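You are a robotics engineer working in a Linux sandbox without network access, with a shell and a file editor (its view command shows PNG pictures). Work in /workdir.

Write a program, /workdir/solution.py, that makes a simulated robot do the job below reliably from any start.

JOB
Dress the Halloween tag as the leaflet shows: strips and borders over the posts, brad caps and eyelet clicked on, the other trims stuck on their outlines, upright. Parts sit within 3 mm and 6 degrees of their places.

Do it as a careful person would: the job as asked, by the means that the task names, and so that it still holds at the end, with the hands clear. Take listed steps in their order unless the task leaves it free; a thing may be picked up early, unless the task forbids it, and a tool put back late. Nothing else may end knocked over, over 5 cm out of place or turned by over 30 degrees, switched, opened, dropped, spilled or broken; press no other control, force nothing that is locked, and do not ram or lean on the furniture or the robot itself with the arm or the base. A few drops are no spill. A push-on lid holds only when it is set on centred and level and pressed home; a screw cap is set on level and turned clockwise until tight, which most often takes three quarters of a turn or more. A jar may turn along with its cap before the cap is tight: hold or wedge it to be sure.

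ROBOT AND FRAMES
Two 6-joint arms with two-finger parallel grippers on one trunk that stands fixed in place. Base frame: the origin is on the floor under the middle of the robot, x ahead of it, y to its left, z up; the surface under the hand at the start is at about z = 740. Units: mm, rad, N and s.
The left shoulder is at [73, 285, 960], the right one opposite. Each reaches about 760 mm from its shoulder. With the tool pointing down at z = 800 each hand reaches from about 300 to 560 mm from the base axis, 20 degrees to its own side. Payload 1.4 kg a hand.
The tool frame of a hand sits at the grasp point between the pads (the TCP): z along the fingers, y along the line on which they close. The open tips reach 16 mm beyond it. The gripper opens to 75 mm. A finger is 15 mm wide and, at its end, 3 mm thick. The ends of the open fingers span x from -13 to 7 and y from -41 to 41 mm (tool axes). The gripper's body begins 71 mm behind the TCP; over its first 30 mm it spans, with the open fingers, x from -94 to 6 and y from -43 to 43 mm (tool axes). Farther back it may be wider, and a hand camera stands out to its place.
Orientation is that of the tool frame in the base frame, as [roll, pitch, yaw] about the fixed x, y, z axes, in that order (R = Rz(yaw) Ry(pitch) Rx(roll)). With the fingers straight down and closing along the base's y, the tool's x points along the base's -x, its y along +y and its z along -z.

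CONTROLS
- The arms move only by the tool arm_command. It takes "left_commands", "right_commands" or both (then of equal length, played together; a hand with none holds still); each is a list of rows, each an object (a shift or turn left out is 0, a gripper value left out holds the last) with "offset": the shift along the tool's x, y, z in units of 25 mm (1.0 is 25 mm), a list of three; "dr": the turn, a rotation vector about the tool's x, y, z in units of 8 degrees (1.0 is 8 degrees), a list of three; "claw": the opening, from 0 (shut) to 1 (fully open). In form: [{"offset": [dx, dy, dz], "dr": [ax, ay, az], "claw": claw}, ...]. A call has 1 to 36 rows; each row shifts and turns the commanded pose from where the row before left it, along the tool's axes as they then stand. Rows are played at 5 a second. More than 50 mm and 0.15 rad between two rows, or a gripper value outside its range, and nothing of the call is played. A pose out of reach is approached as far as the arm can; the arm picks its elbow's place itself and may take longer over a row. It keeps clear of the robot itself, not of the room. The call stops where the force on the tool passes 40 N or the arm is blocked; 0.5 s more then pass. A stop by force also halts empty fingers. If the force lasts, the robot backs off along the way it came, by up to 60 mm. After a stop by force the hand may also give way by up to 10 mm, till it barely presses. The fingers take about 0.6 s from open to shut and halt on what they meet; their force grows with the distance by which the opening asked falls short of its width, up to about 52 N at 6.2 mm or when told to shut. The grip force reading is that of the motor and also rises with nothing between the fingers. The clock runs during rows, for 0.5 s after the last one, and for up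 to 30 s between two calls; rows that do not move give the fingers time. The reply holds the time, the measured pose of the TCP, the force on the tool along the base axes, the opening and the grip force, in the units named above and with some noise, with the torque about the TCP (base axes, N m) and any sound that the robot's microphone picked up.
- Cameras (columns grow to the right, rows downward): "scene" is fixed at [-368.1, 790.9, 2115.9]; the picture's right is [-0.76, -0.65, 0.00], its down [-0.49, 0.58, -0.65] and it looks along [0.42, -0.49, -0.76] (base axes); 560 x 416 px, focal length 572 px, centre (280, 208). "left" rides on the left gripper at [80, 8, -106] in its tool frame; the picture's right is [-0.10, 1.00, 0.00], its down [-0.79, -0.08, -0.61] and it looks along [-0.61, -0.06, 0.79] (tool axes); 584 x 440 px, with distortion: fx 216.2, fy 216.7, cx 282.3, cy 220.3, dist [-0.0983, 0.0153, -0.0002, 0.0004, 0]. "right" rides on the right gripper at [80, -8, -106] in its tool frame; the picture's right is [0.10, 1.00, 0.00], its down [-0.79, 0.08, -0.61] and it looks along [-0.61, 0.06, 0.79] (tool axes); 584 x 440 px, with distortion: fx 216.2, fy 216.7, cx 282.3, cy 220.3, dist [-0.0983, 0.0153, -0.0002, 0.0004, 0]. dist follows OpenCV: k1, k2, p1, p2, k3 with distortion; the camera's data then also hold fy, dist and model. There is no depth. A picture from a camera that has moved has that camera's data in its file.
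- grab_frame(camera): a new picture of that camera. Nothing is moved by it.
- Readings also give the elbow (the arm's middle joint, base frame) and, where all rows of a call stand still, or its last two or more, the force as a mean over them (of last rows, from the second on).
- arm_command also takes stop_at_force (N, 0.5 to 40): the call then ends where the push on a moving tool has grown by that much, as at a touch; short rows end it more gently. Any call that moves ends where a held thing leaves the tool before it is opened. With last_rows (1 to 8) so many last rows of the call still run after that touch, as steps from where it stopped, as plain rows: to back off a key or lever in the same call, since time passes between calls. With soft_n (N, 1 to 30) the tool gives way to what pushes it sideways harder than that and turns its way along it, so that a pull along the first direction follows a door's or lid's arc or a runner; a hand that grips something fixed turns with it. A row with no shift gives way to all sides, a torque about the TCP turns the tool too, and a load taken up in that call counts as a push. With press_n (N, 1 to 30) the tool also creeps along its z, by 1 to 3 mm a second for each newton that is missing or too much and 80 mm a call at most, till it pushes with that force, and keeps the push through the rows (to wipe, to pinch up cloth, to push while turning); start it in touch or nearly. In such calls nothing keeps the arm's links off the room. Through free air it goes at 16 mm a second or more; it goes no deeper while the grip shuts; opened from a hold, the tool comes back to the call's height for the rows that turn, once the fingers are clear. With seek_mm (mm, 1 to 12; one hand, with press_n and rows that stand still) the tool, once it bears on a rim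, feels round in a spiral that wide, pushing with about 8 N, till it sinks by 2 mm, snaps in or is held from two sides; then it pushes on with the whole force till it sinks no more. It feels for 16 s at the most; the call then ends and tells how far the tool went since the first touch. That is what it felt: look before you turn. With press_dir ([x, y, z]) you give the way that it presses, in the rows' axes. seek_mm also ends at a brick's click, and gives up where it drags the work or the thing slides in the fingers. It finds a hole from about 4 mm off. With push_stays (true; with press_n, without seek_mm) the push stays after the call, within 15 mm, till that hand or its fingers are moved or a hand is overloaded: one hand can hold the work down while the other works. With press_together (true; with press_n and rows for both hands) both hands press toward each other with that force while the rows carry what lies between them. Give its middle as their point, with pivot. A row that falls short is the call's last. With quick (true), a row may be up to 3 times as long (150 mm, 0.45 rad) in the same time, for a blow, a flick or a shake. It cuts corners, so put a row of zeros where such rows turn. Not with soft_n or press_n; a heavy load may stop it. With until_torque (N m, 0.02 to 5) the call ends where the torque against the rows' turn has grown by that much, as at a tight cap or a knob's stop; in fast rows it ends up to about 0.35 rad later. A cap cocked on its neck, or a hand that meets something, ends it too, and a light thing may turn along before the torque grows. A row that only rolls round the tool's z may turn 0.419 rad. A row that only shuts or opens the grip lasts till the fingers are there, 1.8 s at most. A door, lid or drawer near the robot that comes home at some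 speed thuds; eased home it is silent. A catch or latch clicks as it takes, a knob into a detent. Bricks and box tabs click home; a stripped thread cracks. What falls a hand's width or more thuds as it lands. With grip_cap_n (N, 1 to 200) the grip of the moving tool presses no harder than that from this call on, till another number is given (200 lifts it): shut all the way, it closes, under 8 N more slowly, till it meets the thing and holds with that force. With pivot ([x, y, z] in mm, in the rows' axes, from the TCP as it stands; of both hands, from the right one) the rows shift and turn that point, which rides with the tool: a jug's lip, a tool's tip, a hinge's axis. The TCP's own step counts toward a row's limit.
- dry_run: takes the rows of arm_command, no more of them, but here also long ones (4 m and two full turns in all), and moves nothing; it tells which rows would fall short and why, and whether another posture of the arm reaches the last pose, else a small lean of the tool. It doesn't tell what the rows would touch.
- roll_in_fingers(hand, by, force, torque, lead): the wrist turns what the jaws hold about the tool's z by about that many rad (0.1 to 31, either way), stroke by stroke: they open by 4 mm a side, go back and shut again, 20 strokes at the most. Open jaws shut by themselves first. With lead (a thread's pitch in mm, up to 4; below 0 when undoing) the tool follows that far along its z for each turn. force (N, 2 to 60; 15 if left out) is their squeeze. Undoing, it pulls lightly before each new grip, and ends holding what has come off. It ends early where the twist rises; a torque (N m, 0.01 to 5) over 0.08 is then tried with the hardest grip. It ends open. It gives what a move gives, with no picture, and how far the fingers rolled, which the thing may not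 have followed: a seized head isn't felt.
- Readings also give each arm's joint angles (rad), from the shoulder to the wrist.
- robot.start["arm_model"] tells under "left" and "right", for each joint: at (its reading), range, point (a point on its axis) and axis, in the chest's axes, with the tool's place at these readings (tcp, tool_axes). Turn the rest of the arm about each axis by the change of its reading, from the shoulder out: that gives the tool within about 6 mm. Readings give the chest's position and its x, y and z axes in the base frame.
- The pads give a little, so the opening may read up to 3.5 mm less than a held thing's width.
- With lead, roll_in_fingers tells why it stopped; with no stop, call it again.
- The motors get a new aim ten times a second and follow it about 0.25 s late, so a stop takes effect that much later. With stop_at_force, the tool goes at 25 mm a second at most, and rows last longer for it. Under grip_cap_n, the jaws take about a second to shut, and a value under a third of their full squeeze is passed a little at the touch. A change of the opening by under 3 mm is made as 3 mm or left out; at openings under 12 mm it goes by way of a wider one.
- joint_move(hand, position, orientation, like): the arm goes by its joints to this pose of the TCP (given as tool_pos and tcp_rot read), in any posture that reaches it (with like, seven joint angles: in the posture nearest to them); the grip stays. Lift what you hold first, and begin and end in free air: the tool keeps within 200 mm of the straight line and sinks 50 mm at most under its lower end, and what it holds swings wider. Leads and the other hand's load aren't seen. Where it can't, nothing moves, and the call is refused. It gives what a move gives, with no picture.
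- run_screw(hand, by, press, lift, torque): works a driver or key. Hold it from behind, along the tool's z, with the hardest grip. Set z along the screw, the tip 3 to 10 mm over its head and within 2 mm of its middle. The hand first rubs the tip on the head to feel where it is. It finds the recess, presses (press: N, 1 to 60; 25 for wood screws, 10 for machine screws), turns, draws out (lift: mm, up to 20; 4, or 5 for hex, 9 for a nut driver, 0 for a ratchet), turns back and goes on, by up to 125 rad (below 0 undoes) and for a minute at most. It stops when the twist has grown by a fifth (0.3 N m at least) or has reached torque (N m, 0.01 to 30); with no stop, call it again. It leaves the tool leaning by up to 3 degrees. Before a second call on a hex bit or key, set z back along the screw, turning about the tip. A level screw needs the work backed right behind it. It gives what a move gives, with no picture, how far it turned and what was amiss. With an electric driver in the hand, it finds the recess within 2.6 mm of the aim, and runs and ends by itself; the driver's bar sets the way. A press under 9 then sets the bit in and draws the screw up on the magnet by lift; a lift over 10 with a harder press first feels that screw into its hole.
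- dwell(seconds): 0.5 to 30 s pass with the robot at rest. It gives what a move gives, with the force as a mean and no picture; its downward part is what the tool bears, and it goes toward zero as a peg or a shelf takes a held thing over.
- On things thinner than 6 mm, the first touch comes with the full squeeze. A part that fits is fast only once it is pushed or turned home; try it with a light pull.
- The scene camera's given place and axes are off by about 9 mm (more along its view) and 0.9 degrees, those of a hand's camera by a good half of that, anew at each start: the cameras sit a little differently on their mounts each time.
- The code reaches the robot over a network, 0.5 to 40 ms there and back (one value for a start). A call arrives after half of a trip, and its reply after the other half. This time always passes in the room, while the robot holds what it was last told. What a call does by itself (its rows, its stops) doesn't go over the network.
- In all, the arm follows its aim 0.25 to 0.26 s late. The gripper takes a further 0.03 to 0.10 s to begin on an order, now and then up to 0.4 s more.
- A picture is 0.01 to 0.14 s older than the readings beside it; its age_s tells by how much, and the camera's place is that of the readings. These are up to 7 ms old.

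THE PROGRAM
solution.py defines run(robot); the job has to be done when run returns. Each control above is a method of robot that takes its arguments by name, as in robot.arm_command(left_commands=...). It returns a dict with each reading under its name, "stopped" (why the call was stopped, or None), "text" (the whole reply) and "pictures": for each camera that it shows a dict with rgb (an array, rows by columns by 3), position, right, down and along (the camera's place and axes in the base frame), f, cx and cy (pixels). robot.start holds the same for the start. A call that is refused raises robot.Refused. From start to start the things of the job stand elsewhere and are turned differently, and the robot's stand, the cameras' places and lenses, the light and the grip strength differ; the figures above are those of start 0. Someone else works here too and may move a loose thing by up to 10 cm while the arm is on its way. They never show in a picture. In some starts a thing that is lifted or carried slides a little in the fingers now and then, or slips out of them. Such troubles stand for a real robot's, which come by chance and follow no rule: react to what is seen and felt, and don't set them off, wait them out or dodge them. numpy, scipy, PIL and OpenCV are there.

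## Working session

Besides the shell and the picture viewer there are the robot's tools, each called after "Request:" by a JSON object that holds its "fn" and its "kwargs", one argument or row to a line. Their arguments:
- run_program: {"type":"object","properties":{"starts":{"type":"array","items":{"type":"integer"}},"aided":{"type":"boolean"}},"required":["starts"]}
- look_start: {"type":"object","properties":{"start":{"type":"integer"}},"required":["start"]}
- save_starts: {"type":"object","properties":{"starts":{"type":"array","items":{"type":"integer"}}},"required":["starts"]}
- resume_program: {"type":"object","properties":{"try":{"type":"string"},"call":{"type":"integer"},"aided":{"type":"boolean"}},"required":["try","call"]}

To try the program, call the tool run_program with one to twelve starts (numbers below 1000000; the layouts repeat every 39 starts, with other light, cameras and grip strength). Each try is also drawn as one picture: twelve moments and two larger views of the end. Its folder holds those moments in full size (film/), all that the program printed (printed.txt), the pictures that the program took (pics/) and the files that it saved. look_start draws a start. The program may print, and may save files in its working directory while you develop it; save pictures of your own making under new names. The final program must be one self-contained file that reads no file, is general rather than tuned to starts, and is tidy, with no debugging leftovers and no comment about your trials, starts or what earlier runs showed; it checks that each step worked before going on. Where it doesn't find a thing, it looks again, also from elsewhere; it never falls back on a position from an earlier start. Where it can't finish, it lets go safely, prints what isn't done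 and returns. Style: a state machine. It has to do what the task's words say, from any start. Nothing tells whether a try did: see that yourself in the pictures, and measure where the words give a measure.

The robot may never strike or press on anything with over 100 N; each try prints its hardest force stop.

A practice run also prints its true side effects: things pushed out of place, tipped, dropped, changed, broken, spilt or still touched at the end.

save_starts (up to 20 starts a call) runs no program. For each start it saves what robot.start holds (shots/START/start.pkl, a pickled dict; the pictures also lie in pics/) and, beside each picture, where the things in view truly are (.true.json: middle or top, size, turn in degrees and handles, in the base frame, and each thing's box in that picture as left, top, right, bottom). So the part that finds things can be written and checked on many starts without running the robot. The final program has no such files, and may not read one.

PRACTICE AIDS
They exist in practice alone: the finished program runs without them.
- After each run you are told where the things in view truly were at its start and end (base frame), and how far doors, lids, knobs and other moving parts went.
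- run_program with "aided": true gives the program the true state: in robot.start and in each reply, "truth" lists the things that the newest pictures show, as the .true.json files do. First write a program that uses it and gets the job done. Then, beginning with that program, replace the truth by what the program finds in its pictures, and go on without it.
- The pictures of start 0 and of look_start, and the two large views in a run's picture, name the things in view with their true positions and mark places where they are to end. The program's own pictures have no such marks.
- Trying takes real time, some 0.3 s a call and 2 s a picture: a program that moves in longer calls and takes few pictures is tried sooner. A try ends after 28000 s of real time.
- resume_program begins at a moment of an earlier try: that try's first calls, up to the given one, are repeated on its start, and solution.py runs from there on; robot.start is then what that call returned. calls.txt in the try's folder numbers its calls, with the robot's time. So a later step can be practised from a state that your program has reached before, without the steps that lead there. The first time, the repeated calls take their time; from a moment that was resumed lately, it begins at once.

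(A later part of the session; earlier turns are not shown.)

```bash
cd /workdir && wc -l src/*.py dev/*.py && cat src/a_geometry.py src/b_kit.py
```

```text
   169 src/a_geometry.py
   216 src/b_kit.py
   315 src/c_vision.py
   297 src/d_arm.py
   130 src/e_room.py
   195 src/f_bench.py
   312 src/g_plan.py
   442 src/h_job.py
    39 dev/e10.py
    13 dev/e11.py
    53 dev/e12.py
    12 dev/e13.py
    20 dev/e14.py
    27 dev/e2.py
    32 dev/e3.py
    23 dev/e4.py
    31 dev/e5.py
    15 dev/e6.py
    68 dev/e7.py
    34 dev/e8.py
    40 dev/e9.py
     7 dev/state.py
    98 dev/trace.py
    21 dev/x1.py
    56 dev/x2.py
    23 dev/x3.py
    55 dev/xlib.py
  2743 total
"""Dress the Halloween tag with two arms and their hand cameras.

All work is done in the tag's frame: the origin is the middle of its top face, x points
to the eyelet end, z up.  The tag's print tells each hand where it truly is; the kit's
parts are known by their shapes and prints and are looked for in the pictures.
Lengths are in mm, angles in rad unless a name says degrees, poses are 4 x 4 matrices.
"""
import contextlib
import enum
import functools
import itertools
import math
from dataclasses import dataclass, field, replace

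import cv2
import numpy as np
from scipy.linalg import block_diag
from scipy.spatial import ConvexHull
from scipy.spatial.transform import Rotation

cv2.setNumThreads(1)

# ---------------------------------------------------------------- geometry

EX, EY, EZ = np.eye(3)
DEG = math.pi / 180
NO_POINTS = np.zeros((0, 3))


def first(items):
    return items[0]


def rot(vector):
    return cv2.Rodrigues(np.asarray(vector, float))[0]


def rotvec(matrix):
    return Rotation.from_matrix(matrix[:3, :3]).as_rotvec()


def frame(position=(0, 0, 0), rotation=None):
    pose = np.eye(4)
    pose[:3, 3] = position
    if rotation is not None:
        pose[:3, :3] = rotation
    return pose


def flat(x, y, z, yaw=0.0):
    return frame((x, y, z), rot(EZ * yaw))


def inv(pose):
    return frame(-pose[:3, 3] @ pose[:3, :3], pose[:3, :3].T)


def carry(pose, points):
    return np.asarray(points, float) @ pose[:3, :3].T + pose[:3, 3]


def shifted(pose, by):
    return frame(by) @ pose


def about(point, vector):
    """The turn by a rotation vector about a point."""
    turn = rot(vector)
    return frame(point - turn @ point, turn)


def twist(six):
    return frame(six[:3], rot(six[3:]))


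def untwist(pose):
    return np.r_[pose[:3, 3], rotvec(pose)]


def blend(a, b, share):
    turn = rot(rotvec(b[:3, :3] @ a[:3, :3].T) * share)
    return frame(a[:3, 3] + (b[:3, 3] - a[:3, 3]) * share, turn @ a[:3, :3])


def unit(vector):
    vector = np.asarray(vector, float)
    return vector / (np.linalg.norm(vector, axis=-1, keepdims=True) + 1e-12)


def norm(vector):
    return float(np.linalg.norm(vector))


def angle_between(a, b):
    return math.acos(np.clip(unit(a) @ unit(b), -1, 1))


def yaw_of(pose):
    return math.atan2(pose[1, 0], pose[0, 0])


def spread(mm, degrees):
    """Covariance of a pose from the scatter of its place and its turn, one value or three each."""
    return np.diag(np.r_[np.ones(3) * mm, np.ones(3) * degrees * DEG] ** 2)


def ring(radius, count=24, centre=(0, 0)):
    angle = np.arange(count) * 2 * math.pi / count
    return np.c_[np.cos(angle), np.sin(angle)] * radius + centre


def box(x0, x1, y0, y1):
    return np.array([[x0, y0], [x1, y0], [x1, y1], [x0, y1]], float)


def mirrored(*numbers):
    """A closed outline from its half with y >= 0."""
    half = pairs(*numbers)
    return np.r_[half, [p * (1, -1) for p in half[::-1] if p[1] != 0]]


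def union(*outlines):
    """The outline of several that overlap."""
    canvas = np.zeros((1400, 1400), np.uint8)
    for outline in outlines:
        cv2.fillPoly(canvas, [np.round(np.asarray(outline) * 10 + 700).astype(np.int32)], 1)
    contour = max(cv2.findContours(canvas, cv2.RETR_EXTERNAL, cv2.CHAIN_APPROX_NONE)[0], key=len)
    return (cv2.approxPolyDP(contour, 1.5, True)[:, 0] - 700) / 10


def pairs(*numbers):
    return np.reshape(numbers, (-1, 2)).astype(float)


def at_height(outline, z):
    return np.c_[outline, np.full(len(outline), float(z))]


def prism(outline, z0, z1):
    return np.r_[at_height(outline, z0), at_height(outline, z1)]


def lathe(*profile):
    return np.concatenate([at_height(ring(radius, 32), z) for radius, z in profile])


class Solid:
    """A convex body."""

    def __init__(self, corners, tint=None):
        hull = ConvexHull(corners)
        self.corners = np.asarray(corners, float)[hull.vertices]
        self.planes = np.unique(hull.equations.round(5), axis=0)
        self.tint = tint
        self.centre = (self.corners.min(0) + self.corners.max(0)) / 2
        self.radius = np.linalg.norm(self.corners - self.centre, axis=1).max()

    def depth(self, points):
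        """Distance outside the body (a lower bound near edges); negative inside."""
        return (points @ self.planes[:, :3].T + self.planes[:, 3]).max(-1)

    def hides(self, eye, points, margin=0.0):
        """Which of the points lie behind this body, grown by the margin, seen from the eye."""
        start = self.planes[:, :3] @ eye + self.planes[:, 3] - margin
        slope = (points - eye) @ self.planes[:, :3].T
        cross = -start / np.where(abs(slope) < 1e-9, 1e-9, slope)
        enter = np.where(slope < 0, cross, 0).max(1)
        leave = np.where(slope >= 0, cross, 1).min(1)
        return (enter < leave) & (enter < 1)


# ---------------------------------------------------------------- the kit

TABLE_Z, BOARD_Z, STAND_Z = -13.0, -5.0, 3.0        # heights in the tag's frame
BOARD, TABLE_FRONT = box(-180, 150, -330, 330), -228.0

# Tints: the change of log colour (r, g, b) from outside a patch to inside it.
LIGHT, DARK = np.array([1, 1, 1]) / 3, np.array([-1, -1, -1]) / 3
GOLD, ORANGE, RED = np.array([0, 0.6, -0.6]), np.array([0.7, -0.3, -0.4]), np.array([1.0, 0, 0])
PURPLE, GREEN = np.array([0, -0.8, 0.8]), np.array([-1.0, 1.0, 0])
CREAM, GREY = np.array([0, 0.5, 0.5]), np.array([-0.5, -0.9, 1.4])
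# Hues: log r/g and log g/b, less those of the board.
GOLD_HUE, ORANGE_HUE, PURPLE_HUE, GREEN_HUE = HUES = (0.04, 0.8), (0.35, 0.38), (0.1, -0.75), (-0.47, 0.42)
NO_PROBES = np.zeros((0, 14))


def probe_rows(points, along, outward, tint, width=0.0, room=99.0):
    """Probes: place, direction along and out of the edge, tint, width (lines only), free room beside it."""
    return np.c_[points, along, outward, np.tile(np.r_[tint, width, room], (len(points), 1))]


def edge(outline, z, tint, pitch=2.0, **kind):
    """Probes round a closed outline at height z."""
    outline = np.asarray(outline, np.float32)
    if cv2.contourArea(outline, oriented=True) < 0:
        outline = outline[::-1]
    outline = at_height(np.r_[outline, outline[:1]], z)
    sides = np.diff(outline, axis=0)
    run = np.r_[0, np.cumsum(np.linalg.norm(sides, axis=1))]
    count = max(6, round(run[-1] / pitch))
    marks = (np.arange(count) + 0.5) / count * run[-1]
    points = np.stack([np.interp(marks, run, outline[:, k]) for k in range(3)], 1)
    along = unit(sides)[np.searchsorted(run, marks) - 1]
    return probe_rows(points, along, np.cross(along, EZ), tint, **kind)


def dots(centres, size, room):
    points = at_height(centres, 0)
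    return np.concatenate([probe_rows(points, np.tile(a, (len(points), 1)), np.tile(b, (len(points), 1)),
                                      LIGHT, size, room) for a, b in ((EX, EY), (EY, EX))])


class Shape:
    """What a thing looks like.

    marks, beneath: edges on its top and on its underside; rim: the top edge of a wall that reaches
    down to the foot; solids: convex bodies that are known by their outline.
    """

    def __init__(self, marks=(), rim=(), beneath=(), solids=(), contrast=0.15, facing_up=True, foot=0.0):
        self.marks, self.rim, self.beneath = (np.concatenate([NO_PROBES, *rows]) for rows in (marks, rim, beneath))
        self.solids, self.contrast, self.facing_up, self.foot = solids, contrast, facing_up, foot


@dataclass(eq=False)
class Kind:
    """A sort of part.  Its own frame lies at the middle of its underside, x toward the tag's top."""
    name: str
    shape: Shape
    outline: np.ndarray
    height: float
    grips: list = field(default_factory=list)       # x, y, heading of the closing line (degrees), width
    hue: tuple = None                               # its strongest colour
    bodies: list = None                             # the room that it takes, as convex bodies
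    wall: tuple = None                              # the heights between which the pads can hold it
    tips: float = 2.0                               # how far the fingertips stay above its underside
    squeeze: float = 15.0                           # N
    anchors: np.ndarray = None                      # the points that must meet their place: holes, stem or corners

    def __post_init__(self):
        self.bodies = self.bodies or [Solid(prism(self.outline, 0, self.height))]
        self.corners = np.concatenate([body.corners for body in self.bodies])
        self.radius = float(np.linalg.norm(self.outline, axis=1).max())
        self.round = not self.grips
        self.middle = EZ * self.height / 2
        self.wall = self.wall or (0, self.height)
        if self.anchors is None:
            self.anchors = np.zeros((1, 3)) if self.round else at_height(ring(self.radius * 0.7, 4), 0)

    def filling(self):
        """Points all through the part."""
        axes = [np.arange(low, high, 2.0) for low, high in zip(self.corners.min(0), self.corners.max(0))]
        grid = np.stack(np.meshgrid(*axes), -1).reshape(-1, 3)
        return np.concatenate([self.corners, *(grid[body.depth(grid) < 0.01] for body in self.bodies)])


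TAG_OUTLINE = mirrored(120, 36, 96, 60, -120, 60)
POSTS, POST_HEIGHT, EYELET_HOLE = pairs(76, 50, 76, -50, -100, 50, -100, -50), 11.5, (104, 0)
STARS = np.array([(11 * i, 11 * j + 5.5 * (i % 2)) for i in range(-10, 11) for j in range(-5, 6 - i % 2)])
STARS = STARS[STARS[:, 0] + abs(STARS[:, 1]) < 150]
PLAQUE = mirrored(14.1, 0, 11.9, 17.5, 0, 15.0, -11.9, 17.5, -14.1, 0)
BOTTLE = mirrored(17.4, 6, 15.7, 10.2, 11.5, 11.8, -3.5, 11.8, -7.6, 10.2, -9.3, 6, -9.8, 3, -15.5, 3, -16.2, 5,
                  -17.6, 5)[:, ::-1]
TAG_LINES = [box(7, 59, -37.1, 37.1), PLAQUE + (-20, 20.5), BOTTLE + (-20, -20.5),
             *(ring(11.1, 32, (-59, y)) for y in (28, 0, -28))]
TAG = Shape([*(edge(line, 0, LIGHT, 4, width=1.0, room=12) for line in TAG_LINES), dots(STARS, 3.0, 4.5)],
            [edge(TAG_OUTLINE, 0, DARK, 6)], contrast=0.07, foot=BOARD_Z)
TAG_BODY = Shape([edge(TAG_OUTLINE, 0, DARK, 6)], contrast=0.12)


def holes(*centres):
    return [edge(ring(2.85, 16, centre), 3, DARK, 1.5, room=4) for centre in centres]


def strip_kind():
    outline = box(-102, 102, -7, 7)
    ends = edge(outline, 3, ORANGE, 1.5)
    shape = Shape(holes((88, 0), (-88, 0)), [edge(outline, 3, ORANGE, 4), ends[abs(ends[:, 0]) > 101]], contrast=0.1)
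    return Kind("strip", shape, outline, 3, [(x, 0, 90, 14) for x in (0, -25, 25)], ORANGE_HUE, tips=-0.7,
                anchors=np.array([88 * EX, -88 * EX]))


def bone_kind():
    bone = union(pairs(-4.3, 7.6, 0.1, 8.8, 4.3, -7.6, -0.1, -8.8),
                 *(ring(2.9, 24, np.multiply(centre, side)) for centre in ((-0.5, 8.7), (-3.7, 7.8)) for side in (1, -1)))
    outline = union(box(-7.5, 7.5, -60, 60), *(ring(5, 24, (x, y * 8.9)) for x in (-5, 5) for y in range(-4, 5)))
    shape = Shape([*(edge(bone + (0, y), 3, LIGHT, room=4) for y in (27, 0, -27)), *holes((0, 50), (0, -50))],
                  [edge(outline, 3, -RED, 2.5)])
    return Kind("bone border", shape, outline, 3, [(0, y, 0, 20) for y in (0, 18, -18, 31, -31)], PURPLE_HUE, tips=-1.0,
                anchors=np.array([50 * EY, -50 * EY]))


def pumpkin_kind():
    wide = mirrored(4.2, 0, 3.6, 5.8, 0.3, 9.3, -4, 10.6, -8, 9.7, -11.2, 6.6, -12.3, 0)
    tall = mirrored(7.4, 0, 7.1, 4, 4, 7, -2, 8.4, -7, 7.6, -11, 4.7, -12.3, 0)
    outline = np.r_[pairs(15.3, -29, 13.7, 15, 10.5, 36), mirrored(6.6, 38, 6.6, 60, -9.2, 60, -9.2, 40, -14.3, 40)]
    rim = edge(outline, 3, -RED, 2.5)
    bodies = np.concatenate([edge(body + (0, y), 3, RED, room=5)
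                             for body, y in ((wide, 28.6), (tall, 9.5), (wide, -9.4), (tall, -28.7))])
    clear = (abs(bodies[:, 7]) < 0.8) | (abs(bodies[:, 1]) > 35)
    eyes = [edge(ring(1, 12) * (2.6, 1.5) + (-0.1, y), 3, -RED, room=3) for y in (12.5, 6.4, -25.6, -31.6)]
    shape = Shape([bodies[clear], *eyes, *holes((0, 50), (0, -50))], [rim[abs(rim[:, 1]) > 41]])
    return Kind("pumpkin border", shape, outline, 3, [(0, y, 0, 29) for y in (9, -29)], ORANGE_HUE, tips=-1.0,
                anchors=np.array([50 * EY, -50 * EY]))


def cat_kind():
    cat = pairs(7.8, -13.2, 5.2, -16.3, 5.3, -20, 7.8, -23.3, 0, -23.8, -3.4, -22, -7, -25, -12, -26.2, -17.7, -25.3,
                -18, -27.3, -21.1, -27.3, -21.1, -11.2, -17.7, -11.2, -17.4, -12.7, -12, -11.8, -7, -13, -3.5, -15.4, 0, -12.8)
    moon = pairs(21, 22.3, 21, 26.5, 18, 30.6, 13, 32.2, 8, 30.7, 5, 26.5, 4.7, 23, 5.8, 20, 8.3, 17.4, 7.8, 22, 10, 25.3,
                 14, 26.7, 18, 25.6)
    outline = box(-27, 27, -38, 38)
    shape = Shape([edge(cat, 5, DARK, 1.5), edge(moon, 5, LIGHT, 3, room=4), edge(box(-24.6, 24.6, -35.4, 35.4), 5, -ORANGE, 4)],
                  [edge(outline, 5, ORANGE, 4)], contrast=0.1)
    return Kind("cat picture", shape, outline, 5, [(0, y, 0, 54) for y in (0, 14, -14, 26, -26)], ORANGE_HUE, tips=1.5)


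def bat_kind():
    outline = mirrored(6, 2.7, 3.3, 3, 3.3, 6, 5.5, 9, -0.5, 17.5, -1, 12.7, -4.5, 10.2, -3.3, 7.3, -5.7, 4.2, -6.1, 0)
    shape = Shape(rim=[edge(outline, 7, DARK, 1.2)], contrast=0.25, foot=2.5)
    return Kind("bat", shape, outline, 7, [(0, 0, 0, 12), (0, 0, 90, 35)])


def label_kind(name, face, tint, grips, hue=None):
    outline = face * (np.ptp(face, axis=0) + 1.8) / np.ptp(face, axis=0)
    return Kind(name, Shape([edge(face, 7, tint, 1.5)], contrast=0.25), outline, 7, grips, hue)


def rosette_kind(name, tint, hue):
    shape = Shape([edge(ring(4.55), 12, CREAM, 1.2, room=6)], solids=[Solid(lathe((11.6, 3), (11.6, 10.5)), tint)])
    return Kind(name, shape, ring(11.6), 13, hue=hue, wall=(3, 11), tips=3.5,
                bodies=[Solid(lathe((8.5, 0), (11.6, 3), (11.6, 10.5), (4.5, 13)))])


def cap_kind():
    body = Solid(lathe((7.8, 0), (7.8, 7.5), (6.3, 10.1), (3.5, 11.5), (0.1, 12)), GOLD)
    shape = Shape(beneath=[edge(ring(2.9), 0, DARK, 1.2, room=4)], solids=[body])
    return Kind("brad cap", shape, ring(8), 12, hue=GOLD_HUE, bodies=[body], wall=(0, 9), tips=2.5, squeeze=30)


def eyelet_kind():
    solids = [Solid(lathe((8.8, 0), (8.8, 8)), GOLD), Solid(lathe((3.3, -4.5), (4.3, -3.3), (4.3, 0)), GOLD),
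              Solid(lathe((2.6, 8.5), (9.3, 25)), GREY)]
    bodies = [*solids[:2], Solid(lathe((2.6, 8.5), (8.4, 25)))]
    return Kind("eyelet", Shape(solids=solids), ring(9), 8, hue=GOLD_HUE, bodies=bodies, tips=0.8, squeeze=25,
                anchors=np.array([-4.5 * EZ]))


STRIP, BONES, PUMPKINS, CAT, BAT = strip_kind(), bone_kind(), pumpkin_kind(), cat_kind(), bat_kind()
POISON = label_kind("poison label", PLAQUE, LIGHT, [(0, 0, 0, 30), (0, 0, 90, 36)])
VENOM = label_kind("venom label", BOTTLE, np.array([0, 1.0, 0]), [(0, 4, 0, 25), (0, 0, 90, 37)], GREEN_HUE)
ROSETTES = [rosette_kind("orange rosette", ORANGE, ORANGE_HUE), rosette_kind("purple rosette", PURPLE, PURPLE_HUE),
            rosette_kind("green rosette", GREEN, GREEN_HUE)]
CAP, EYELET = cap_kind(), eyelet_kind()
TWO_FACED = (STRIP, BONES, POISON)      # these look much the same when turned half round

# The hand, in the tool's frame, with y counted from a finger's inner face.
TIP, TIP_HALF_WIDTH = 14.8, 7.0
FINGER_EDGE = np.array([(6.5, 22.9, -50.0), (6.6, 15.6, -32.5), (6.4, 7.5, -13.0), (6.4, 5.1, 0.3), (6.5, 2.6, 14.0),
                        (5.3, 0.4, 14.9), (-4.4, 0.0, 14.1), (-17.1, 0.1, 0.4), (-30.1, 1.0, -14.2), (-43.4, 1.9, -28.8)])
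FINGER_CUTS = np.array([(TIP, -7, 7, 0, 3), (8, -12, 7, 0, 4), (0, -18, 7, 0, 5.3), (-13, -32, 7, 0.5, 8),
                        (-32, -60, 7, 1, 16), (-43, -92, 8, 2, 21), (-66, -92, 11, 3, 24)])     # z, x range, y range
FINGER_SOLIDS = [[Solid(np.concatenate([at_height(box(*cut[1:]) * (1, side), cut[0]) for cut in cuts]))
                  for cuts in (FINGER_CUTS[:4], FINGER_CUTS[3:])] for side in (1, -1)]
HAND_BODY = Solid(prism(box(-94, 11, -45, 45), -190, -64))
CAMERA_BODY = Solid(prism(box(66, 102, -24, 24), -138, -97))


def finger_shape(gap):
    """The outlines that the two fingers show to their own camera."""
    groups = []
    for side in (1, -1):
        corners = (FINGER_EDGE + EY * gap / 2) * (1, side, 1)
        for a, b in zip(corners, corners[1:]):
            count = 2 + int(norm(b - a) / 3.5)
            points = a + (b - a) * (np.arange(count)[:, None] + 0.5) / count
            along = np.tile(unit(b - a), (count, 1))
            groups.append(probe_rows(points, along, -side * unit(np.cross(along, points - (80, 0, -106))), DARK))
    return Shape(groups, contrast=0.25, facing_up=False)


def hand_blockers(tool, gap):
    return [(HAND_BODY, tool)] + [(solid, tool @ frame(EY * side * gap / 2))
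                                  for side, solids in zip((1, -1), FINGER_SOLIDS) for solid in solids]
```

```bash
cd /workdir && cat src/d_arm.py
```

```text
# ---------------------------------------------------------------- one arm

JOINT_LOW = np.array([-2.583, -1.536, 0.035, -1.536, 0.035, -2.059])
JOINT_HIGH = np.array([3.019, 2.059, 3.054, 1.536, 3.107, 2.059])
UPPER_ARM, FOREARM, ELBOW_BEND, WRIST, TOOL = 264.0, 252.24, 0.2402, 74.0, np.array([44.0, 0.0, 166.3])
ELBOW_LEAST = 0.55                                      # a straighter arm cannot be steered
TRAIL = np.array([3, 13, 4.3, 2.6, 6, 4]) * 1e-3        # how far friction holds each joint behind its aim
DROOP = np.array([0, 3, 0, 0, 0, 0]) * 1e-3             # how far its weight takes it beyond
RELUCTANCE = np.array([50, 170, 50, 40, 40, 15])        # mm per rad: fine steering spares the stickiest joint
STIFFNESS = np.array([80, 80, 80, 10, 10, 10]) * 1e3    # N mm per rad
ROW_GRAIN = np.array([0.1] * 3 + [0.01 * DEG] * 3)      # the robot rounds each row to these steps
FULL_GAP = 75.0
TAG_GUESS = (465.0, 30.0, 753.0)                        # the middle of the work area, in the base frame
FINGERTIP = np.array([(0, 0, TIP)])

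# What the readings do not tell: one vector of errors, learnt from pictures of the tag.
OFFSET, PLAY, SAG, BASE, MOUNT = slice(0, 6), slice(6, 12), slice(12, 15), slice(15, 21), slice(21, 27)
ERROR_SIZES = np.r_[[0.04] * 6, [0.0015] * 6, [0.004] * 3, [80, 80, 10], [0.02, 0.02, 0.08], [3.5, 3.5, 6], [0.006] * 3]


def spin(axis, angle):
    c, s = math.cos(angle), math.sin(angle)
    return np.array([[[1, 0, 0], [0, c, -s], [0, s, c]], [[c, 0, s], [0, 1, 0], [-s, 0, c]],
                     [[c, -s, 0], [s, c, 0], [0, 0, 1]]][axis])


def tool_turn(yaw, tilt=0.0, roll=0.0):
    """Fingers down, then leant: tilt swings them away from the camera, roll lowers one of them."""
    return spin(2, yaw) @ spin(0, roll) @ spin(1, -tilt) @ np.diag([-1.0, 1.0, -1.0])


def links(sign, q):
    """The tool's pose in the base frame, and each joint's axis and a point on it."""
    turn = spin(2, sign * q[0])
    points, axes = [np.array([60.0, -300.0 * sign, 960.0])], [sign * EZ] + [turn[:, 1]] * 3
    points.append(points[0] + 20 * turn[:, 0])
    for angle, link in zip(q[1:4], ((0, 0, UPPER_ARM), (-60, 0, 245), (0, 0, WRIST))):
        turn = turn @ spin(1, angle)
        points.append(points[-1] + turn @ link)
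    axes.append(sign * turn[:, 0])
    turn = turn @ spin(0, sign * (q[4] - math.pi / 2)) @ spin(2, sign * q[5])
    return frame(points[-1] + turn @ TOOL, turn), np.array(axes + [sign * turn[:, 2]]), np.array(points + points[-1:])


def joints_of(sign, pose):
    """Joint angles for a tool pose in the base frame, or None when the arm is too short."""
    wrist = pose[:3, 3] - pose[:3, :3] @ TOOL - (60.0, -300.0 * sign, 960.0)
    heading = math.atan2(wrist[1], wrist[0])
    turn = spin(2, -heading) @ pose[:3, :3]
    pitch = (math.atan2(turn[0, 2], turn[2, 2]) + 1) % (2 * math.pi) - 1
    out, up = math.hypot(wrist[0], wrist[1]) - WRIST * math.sin(pitch) - 20, wrist[2] - WRIST * math.cos(pitch)
    bend = (out * out + up * up - UPPER_ARM ** 2 - FOREARM ** 2) / (2 * UPPER_ARM * FOREARM)
    if abs(bend) > 1:
        return None
    elbow = math.acos(bend)
    shoulder = math.atan2(out, up) - math.atan2(FOREARM * math.sin(elbow), UPPER_ARM + FOREARM * bend)
    return np.array([sign * heading, shoulder, elbow + ELBOW_BEND, pitch - shoulder - elbow - ELBOW_BEND,
                     math.pi / 2 - sign * math.asin(np.clip(turn[1, 2], -1, 1)),
                     sign * math.atan2(turn[1, 0], turn[1, 1])])


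def weight_on_joints(q):
    """Rough gravity torque on shoulder, elbow and wrist, N m."""
    lean = np.sin(np.cumsum(q[1:4]) - (0, ELBOW_BEND, 0))
    return np.cumsum((lean * (8.5, 5.0, 1.0))[::-1])[::-1]


@functools.lru_cache(64)
def about_shoulder(sign, *six):
    hub = frame((60.0, -300.0 * sign, 960.0))
    return hub @ twist(np.array(six)) @ inv(hub)


def camera_given(picture):
    u, _, v = np.linalg.svd(np.array([picture["right"], picture["down"], picture["along"]]).T)
    return frame(picture["position"], u @ v)


class Setback(Exception):
    """Something has not gone as planned."""


class Arm:
    """Moves one hand to true poses in the tag's frame, and learns its own errors from what it sees."""

    def __init__(self, robot, side):
        self.robot, self.side, self.sign = robot, side, -1 if side == "left" else 1
        self.q, self.lag = None, np.zeros(6)
        self.aim_known = self.parked = self.snapped = self.taught = False
        self.note(robot.start)
        self.aim, self.commanded = self.q, links(self.sign, self.q)[0]
        self.given_mount = inv(self.commanded) @ camera_given(robot.start["pictures"][side])
        self.start_over(inv(frame(TAG_GUESS)))

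    def start_over(self, from_base):
        """Forget what was learnt, and begin from this guess of the base frame."""
        self.from_base, self.errors, self.cov = from_base, np.zeros(len(ERROR_SIZES)), np.diag(ERROR_SIZES ** 2)
        self.see_fingers(self.robot.start["pictures"][self.side], self.robot.start[self.side + "_finger_gap"])

    def note(self, reply):
        side = self.side
        self.reply = reply
        self.gap = reply[side + "_finger_gap"]
        self.snapped |= any(line.startswith("heard") and "snap" in line for line in reply.get("text", "").splitlines())
        self.moved_to(frame(reply[side + "_tool_pos"], Rotation.from_euler("xyz", reply[side + "_tcp_rot"]).as_matrix()))

    def moved_to(self, reading):
        """Take a new reading; the play of each joint is forgotten as it turns."""
        q = joints_of(self.sign, reading)
        if q is None:
            q = np.delete(self.reply[self.side + "_joint angles"], 2)
        if self.q is not None:
            keep, turned = np.ones(len(self.errors)), abs(q - self.q)
            keep[PLAY] = np.exp(-turned / 0.3 - np.minimum(turned * 2, 0.01))
            self.lag *= math.exp(-turned.max() / 0.15)
            self.errors *= keep
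            self.cov = self.cov * np.outer(keep, keep) + np.diag((1 - keep ** 2) * ERROR_SIZES ** 2)
        self.q = q

    def joint_errors(self, q, errors):
        return errors[OFFSET] + errors[PLAY] + np.r_[0, errors[SAG] * weight_on_joints(q), 0, 0]

    def base(self, errors=None):
        """The base frame as this arm finds it."""
        return self.from_base @ about_shoulder(self.sign, *(self.errors if errors is None else errors)[BASE])

    def pose_at(self, q, errors=None):
        errors = self.errors if errors is None else errors
        return self.base(errors) @ links(self.sign, q + self.joint_errors(q, errors))[0]

    def mount(self, errors=None):
        return self.given_mount @ twist((self.errors if errors is None else errors)[MOUNT])

    @property
    def pose(self):
        return self.pose_at(self.q)

    def joints_for(self, pose, margin=0.0):
        """The readings at which the tool truly has this pose, or None where it is out of reach."""
        q = joints_of(self.sign, inv(self.base()) @ pose)
        if q is None:
            return None
        q = q - self.joint_errors(q, self.errors)
        within = (q > JOINT_LOW + margin).all() and (q < JOINT_HIGH - margin).all() and q[2] > ELBOW_LEAST - 0.15 + 2 * margin
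        return q if within else None

    def rates(self, points, q):
        """How points that ride with the tool move with each joint: points by axes by joints."""
        tool, axes, pivots = links(self.sign, q)
        return np.cross(axes, carry(tool, points)[:, None] - pivots).transpose(0, 2, 1)

    def camera(self, errors=None):
        return self.pose_at(self.q, errors) @ self.mount(errors)

    def doubt(self, place):
        """For a pose that follows from the errors: its rates of change with them, and its covariance."""
        back, steps = inv(place(self.errors)), ERROR_SIZES * 1e-3
        rate = np.array([untwist(back @ place(self.errors + step)) for step in np.diag(steps)]).T / steps
        return rate, rate @ self.cov @ rate.T + spread(0.1, 0.03)

    def learn(self, place, pose, cov):
        """Take in that such a pose has turned out to be this one, with this covariance."""
        rate, doubt = self.doubt(place)
        gain = self.cov @ rate.T @ np.linalg.inv(doubt)
        for _ in range(3):
            self.errors = self.errors + gain @ untwist(inv(place(self.errors)) @ pose)
        self.cov = self.cov - gain @ (doubt - cov) @ gain.T

    def snap(self):
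        picture = self.robot.grab_frame(camera=self.side)["pictures"][self.side]
        self.moved_to(camera_given(picture) @ inv(self.given_mount))
        view = View(picture)
        view.pose = self.camera()
        view.hand = hand_blockers(self.pose, self.gap)
        return view

    def see_fingers(self, picture, gap):
        """Learn how the camera sits on its mount from the open fingers in its picture."""
        def place(errors):
            return inv(self.mount(errors))

        view, shape, doubt = View(picture), finger_shape(gap), self.doubt(place)[1]
        guess = place(self.errors)
        fit = max((view.fit(shape, guess, doubt, 14, frame(EZ * depth) @ guess) for depth in (0, -7, 7)),
                  key=lambda fit: fit.score)
        if fit.score > 0.45:
            self.learn(place, fit.pose, fit.cov)

    def see_tag(self, view, search=False, learn=True):
        """Correct the view's pose, and the errors, by the tag in the picture."""
        def place(errors):
            return inv(self.camera(errors))

        doubt = self.doubt(place)[1]
        reach = np.clip(2 + 2 * math.sqrt(doubt[:3, :3].trace()), 4, 10)
        starts = [None]
        if search:
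            starts += [view.fit(TAG_BODY, pose, spread(15, 4), 10).pose
                       for pose in view.scan(TAG_BODY, np.zeros(2), search, 0, np.arange(-15, 16, 3) * DEG, 3.0)]
        fit = max((view.fit(TAG, np.eye(4), doubt, reach if start is None else 4, start) for start in starts),
                  key=lambda fit: fit.count)
        if fit.score < (0.56 if search else 0.48) or fit.count < (150 if search else 40):
            return None
        correction = inv(fit.pose)
        if learn:
            self.learn(place, inv(correction @ view.pose), fit.cov)
        view.pose = correction @ view.pose
        view.hand = hand_blockers(view.pose @ inv(self.mount()), self.gap)
        return fit

    def rows_to(self, goals):
        """Rows through these joint aims, as finely as the robot takes them, and the pose that they lead to."""
        rows, pose = [], self.commanded
        for q in goals:
            step = untwist(inv(pose) @ links(self.sign, q)[0])
            step = np.round(step / ROW_GRAIN) * ROW_GRAIN
            rows.append({"offset": (step[:3] / 25).tolist(), "dr": (step[3:] / (8 * DEG)).tolist()})
            pose = pose @ twist(step)
        return rows, pose

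    def allows(self, goals):
        """Whether the robot itself would let the arm go through these joint angles."""
        rows = self.rows_to(goals[::-1 - len(goals) // 36][::-1])[0]
        try:
            return "every row is in reach" in self.robot.dry_run(**{self.side + "_commands": rows})["text"]
        except self.robot.Refused:
            return False

    def play(self, aims, gap=None, **options):
        """Send the arm through these joint aims, in steps that keep within a row's limits."""
        steps, self.parked = [], False
        for start, end in zip((self.aim, *aims), aims):
            whole = untwist(inv(links(self.sign, start)[0]) @ links(self.sign, end)[0])
            count = int(max(norm(whole[:3]) / 42, norm(whole[3:]) / 0.128, abs(end - start).max() / 0.16)) + 1
            steps += list(np.linspace(start, end, count + 1)[1:])
        while steps:
            (rows, commanded), aim, steps = self.rows_to(steps[:36]), steps[:36][-1], steps[36:]
            if gap is not None:
                rows[0]["claw"] = float(np.clip(gap / FULL_GAP, 0, 1))
            self.note(self.robot.arm_command(**{self.side + "_commands": rows}, **options))
            self.aim, self.commanded = aim, commanded
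            if self.reply["stopped"]:
                self.aim, self.commanded, self.aim_known = self.q, links(self.sign, self.q)[0], False
                raise Setback(self.reply["stopped"])

    def renew_aim(self):
        """At the start and after a stop, tell the robot the aim in full.  For free air only."""
        if not self.aim_known:
            with contextlib.suppress(self.robot.Refused):
                self.note(self.robot.joint_move(hand=self.side, position=self.commanded[:3, 3].tolist(),
                                                orientation=Rotation.from_matrix(self.commanded[:3, :3]).as_euler("xyz").tolist()))
                self.aim_known = not self.reply["stopped"]

    def follow(self, goals, gap=None, rest=0):
        """Go through these joint angles, each joint aiming ahead by what its friction costs."""
        path = np.array([self.q, *goals])
        index = np.arange(len(path))
        ahead = path[np.minimum(index + 2, index[-1])] - path[np.maximum(index - 2, 0)]
        aims = path - DROOP + self.lag + TRAIL * np.clip(ahead / 3e-3, -1, 1)
        self.play([*aims, *[aims[-1]] * rest], gap)

    def glide(self, *poses, pitch=2.5, gap=None, rest=0):
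        """Go straight from pose to pose, so many mm a row, as far as they are in reach."""
        goals = []
        for start, end in zip((self.pose, *poses), poses):
            count = int(max(norm(end[:3, 3] - start[:3, 3]) / pitch, norm(rotvec(inv(start) @ end)) / 0.06)) + 1
            goals += [self.joints_for(blend(start, end, (k + 1) / count)) for k in range(count)]
        self.follow([q for q in goals if q is not None] or [self.q], gap, rest)

    def miss(self, pose, points):
        """How far points of the tool are from where this pose puts them: sideways and in height."""
        apart = carry(self.pose, points) - carry(pose, points)
        return np.linalg.norm(apart[:, :2], axis=1).max(), abs(apart[:, 2]).max()

    def steer(self, pose, points=FINGERTIP, sideways=1.0, height=1.0, tries=4):
        """Correct the pose in small steps until these points of the tool are close enough."""
        points = np.r_[points, points.mean(0) + 10 * np.r_[np.eye(3), -np.eye(3)]]
        for _ in range(tries):
            if (np.array(self.miss(pose, points[:-6])) < (sideways, height)).all():
                return
            wanted = (carry(pose, points) - carry(self.pose, points)).ravel()
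            rates = (self.base()[:3, :3] @ self.rates(points, self.q)).reshape(-1, 6)
            step = np.linalg.solve(rates.T @ rates + np.diag(RELUCTANCE ** 2) * len(points), rates.T @ wanted)
            goal = self.q + step
            self.follow([goal])
            self.lag = np.clip(self.lag + 0.35 * (goal - self.q), -TRAIL / 2, TRAIL / 2)

    def push(self, point, forces):
        """Press down at this point of the tool with each force in turn: the soft joints are the spring."""
        give = -self.rates(np.array([point]), self.q)[0, 2] / STIFFNESS
        self.play([self.q + give * force for force in forces])

    def grip(self, gap, force=None):
        options = {} if force is None else {"grip_cap_n": force}
        self.play([self.aim] * 3, gap, **options)
```

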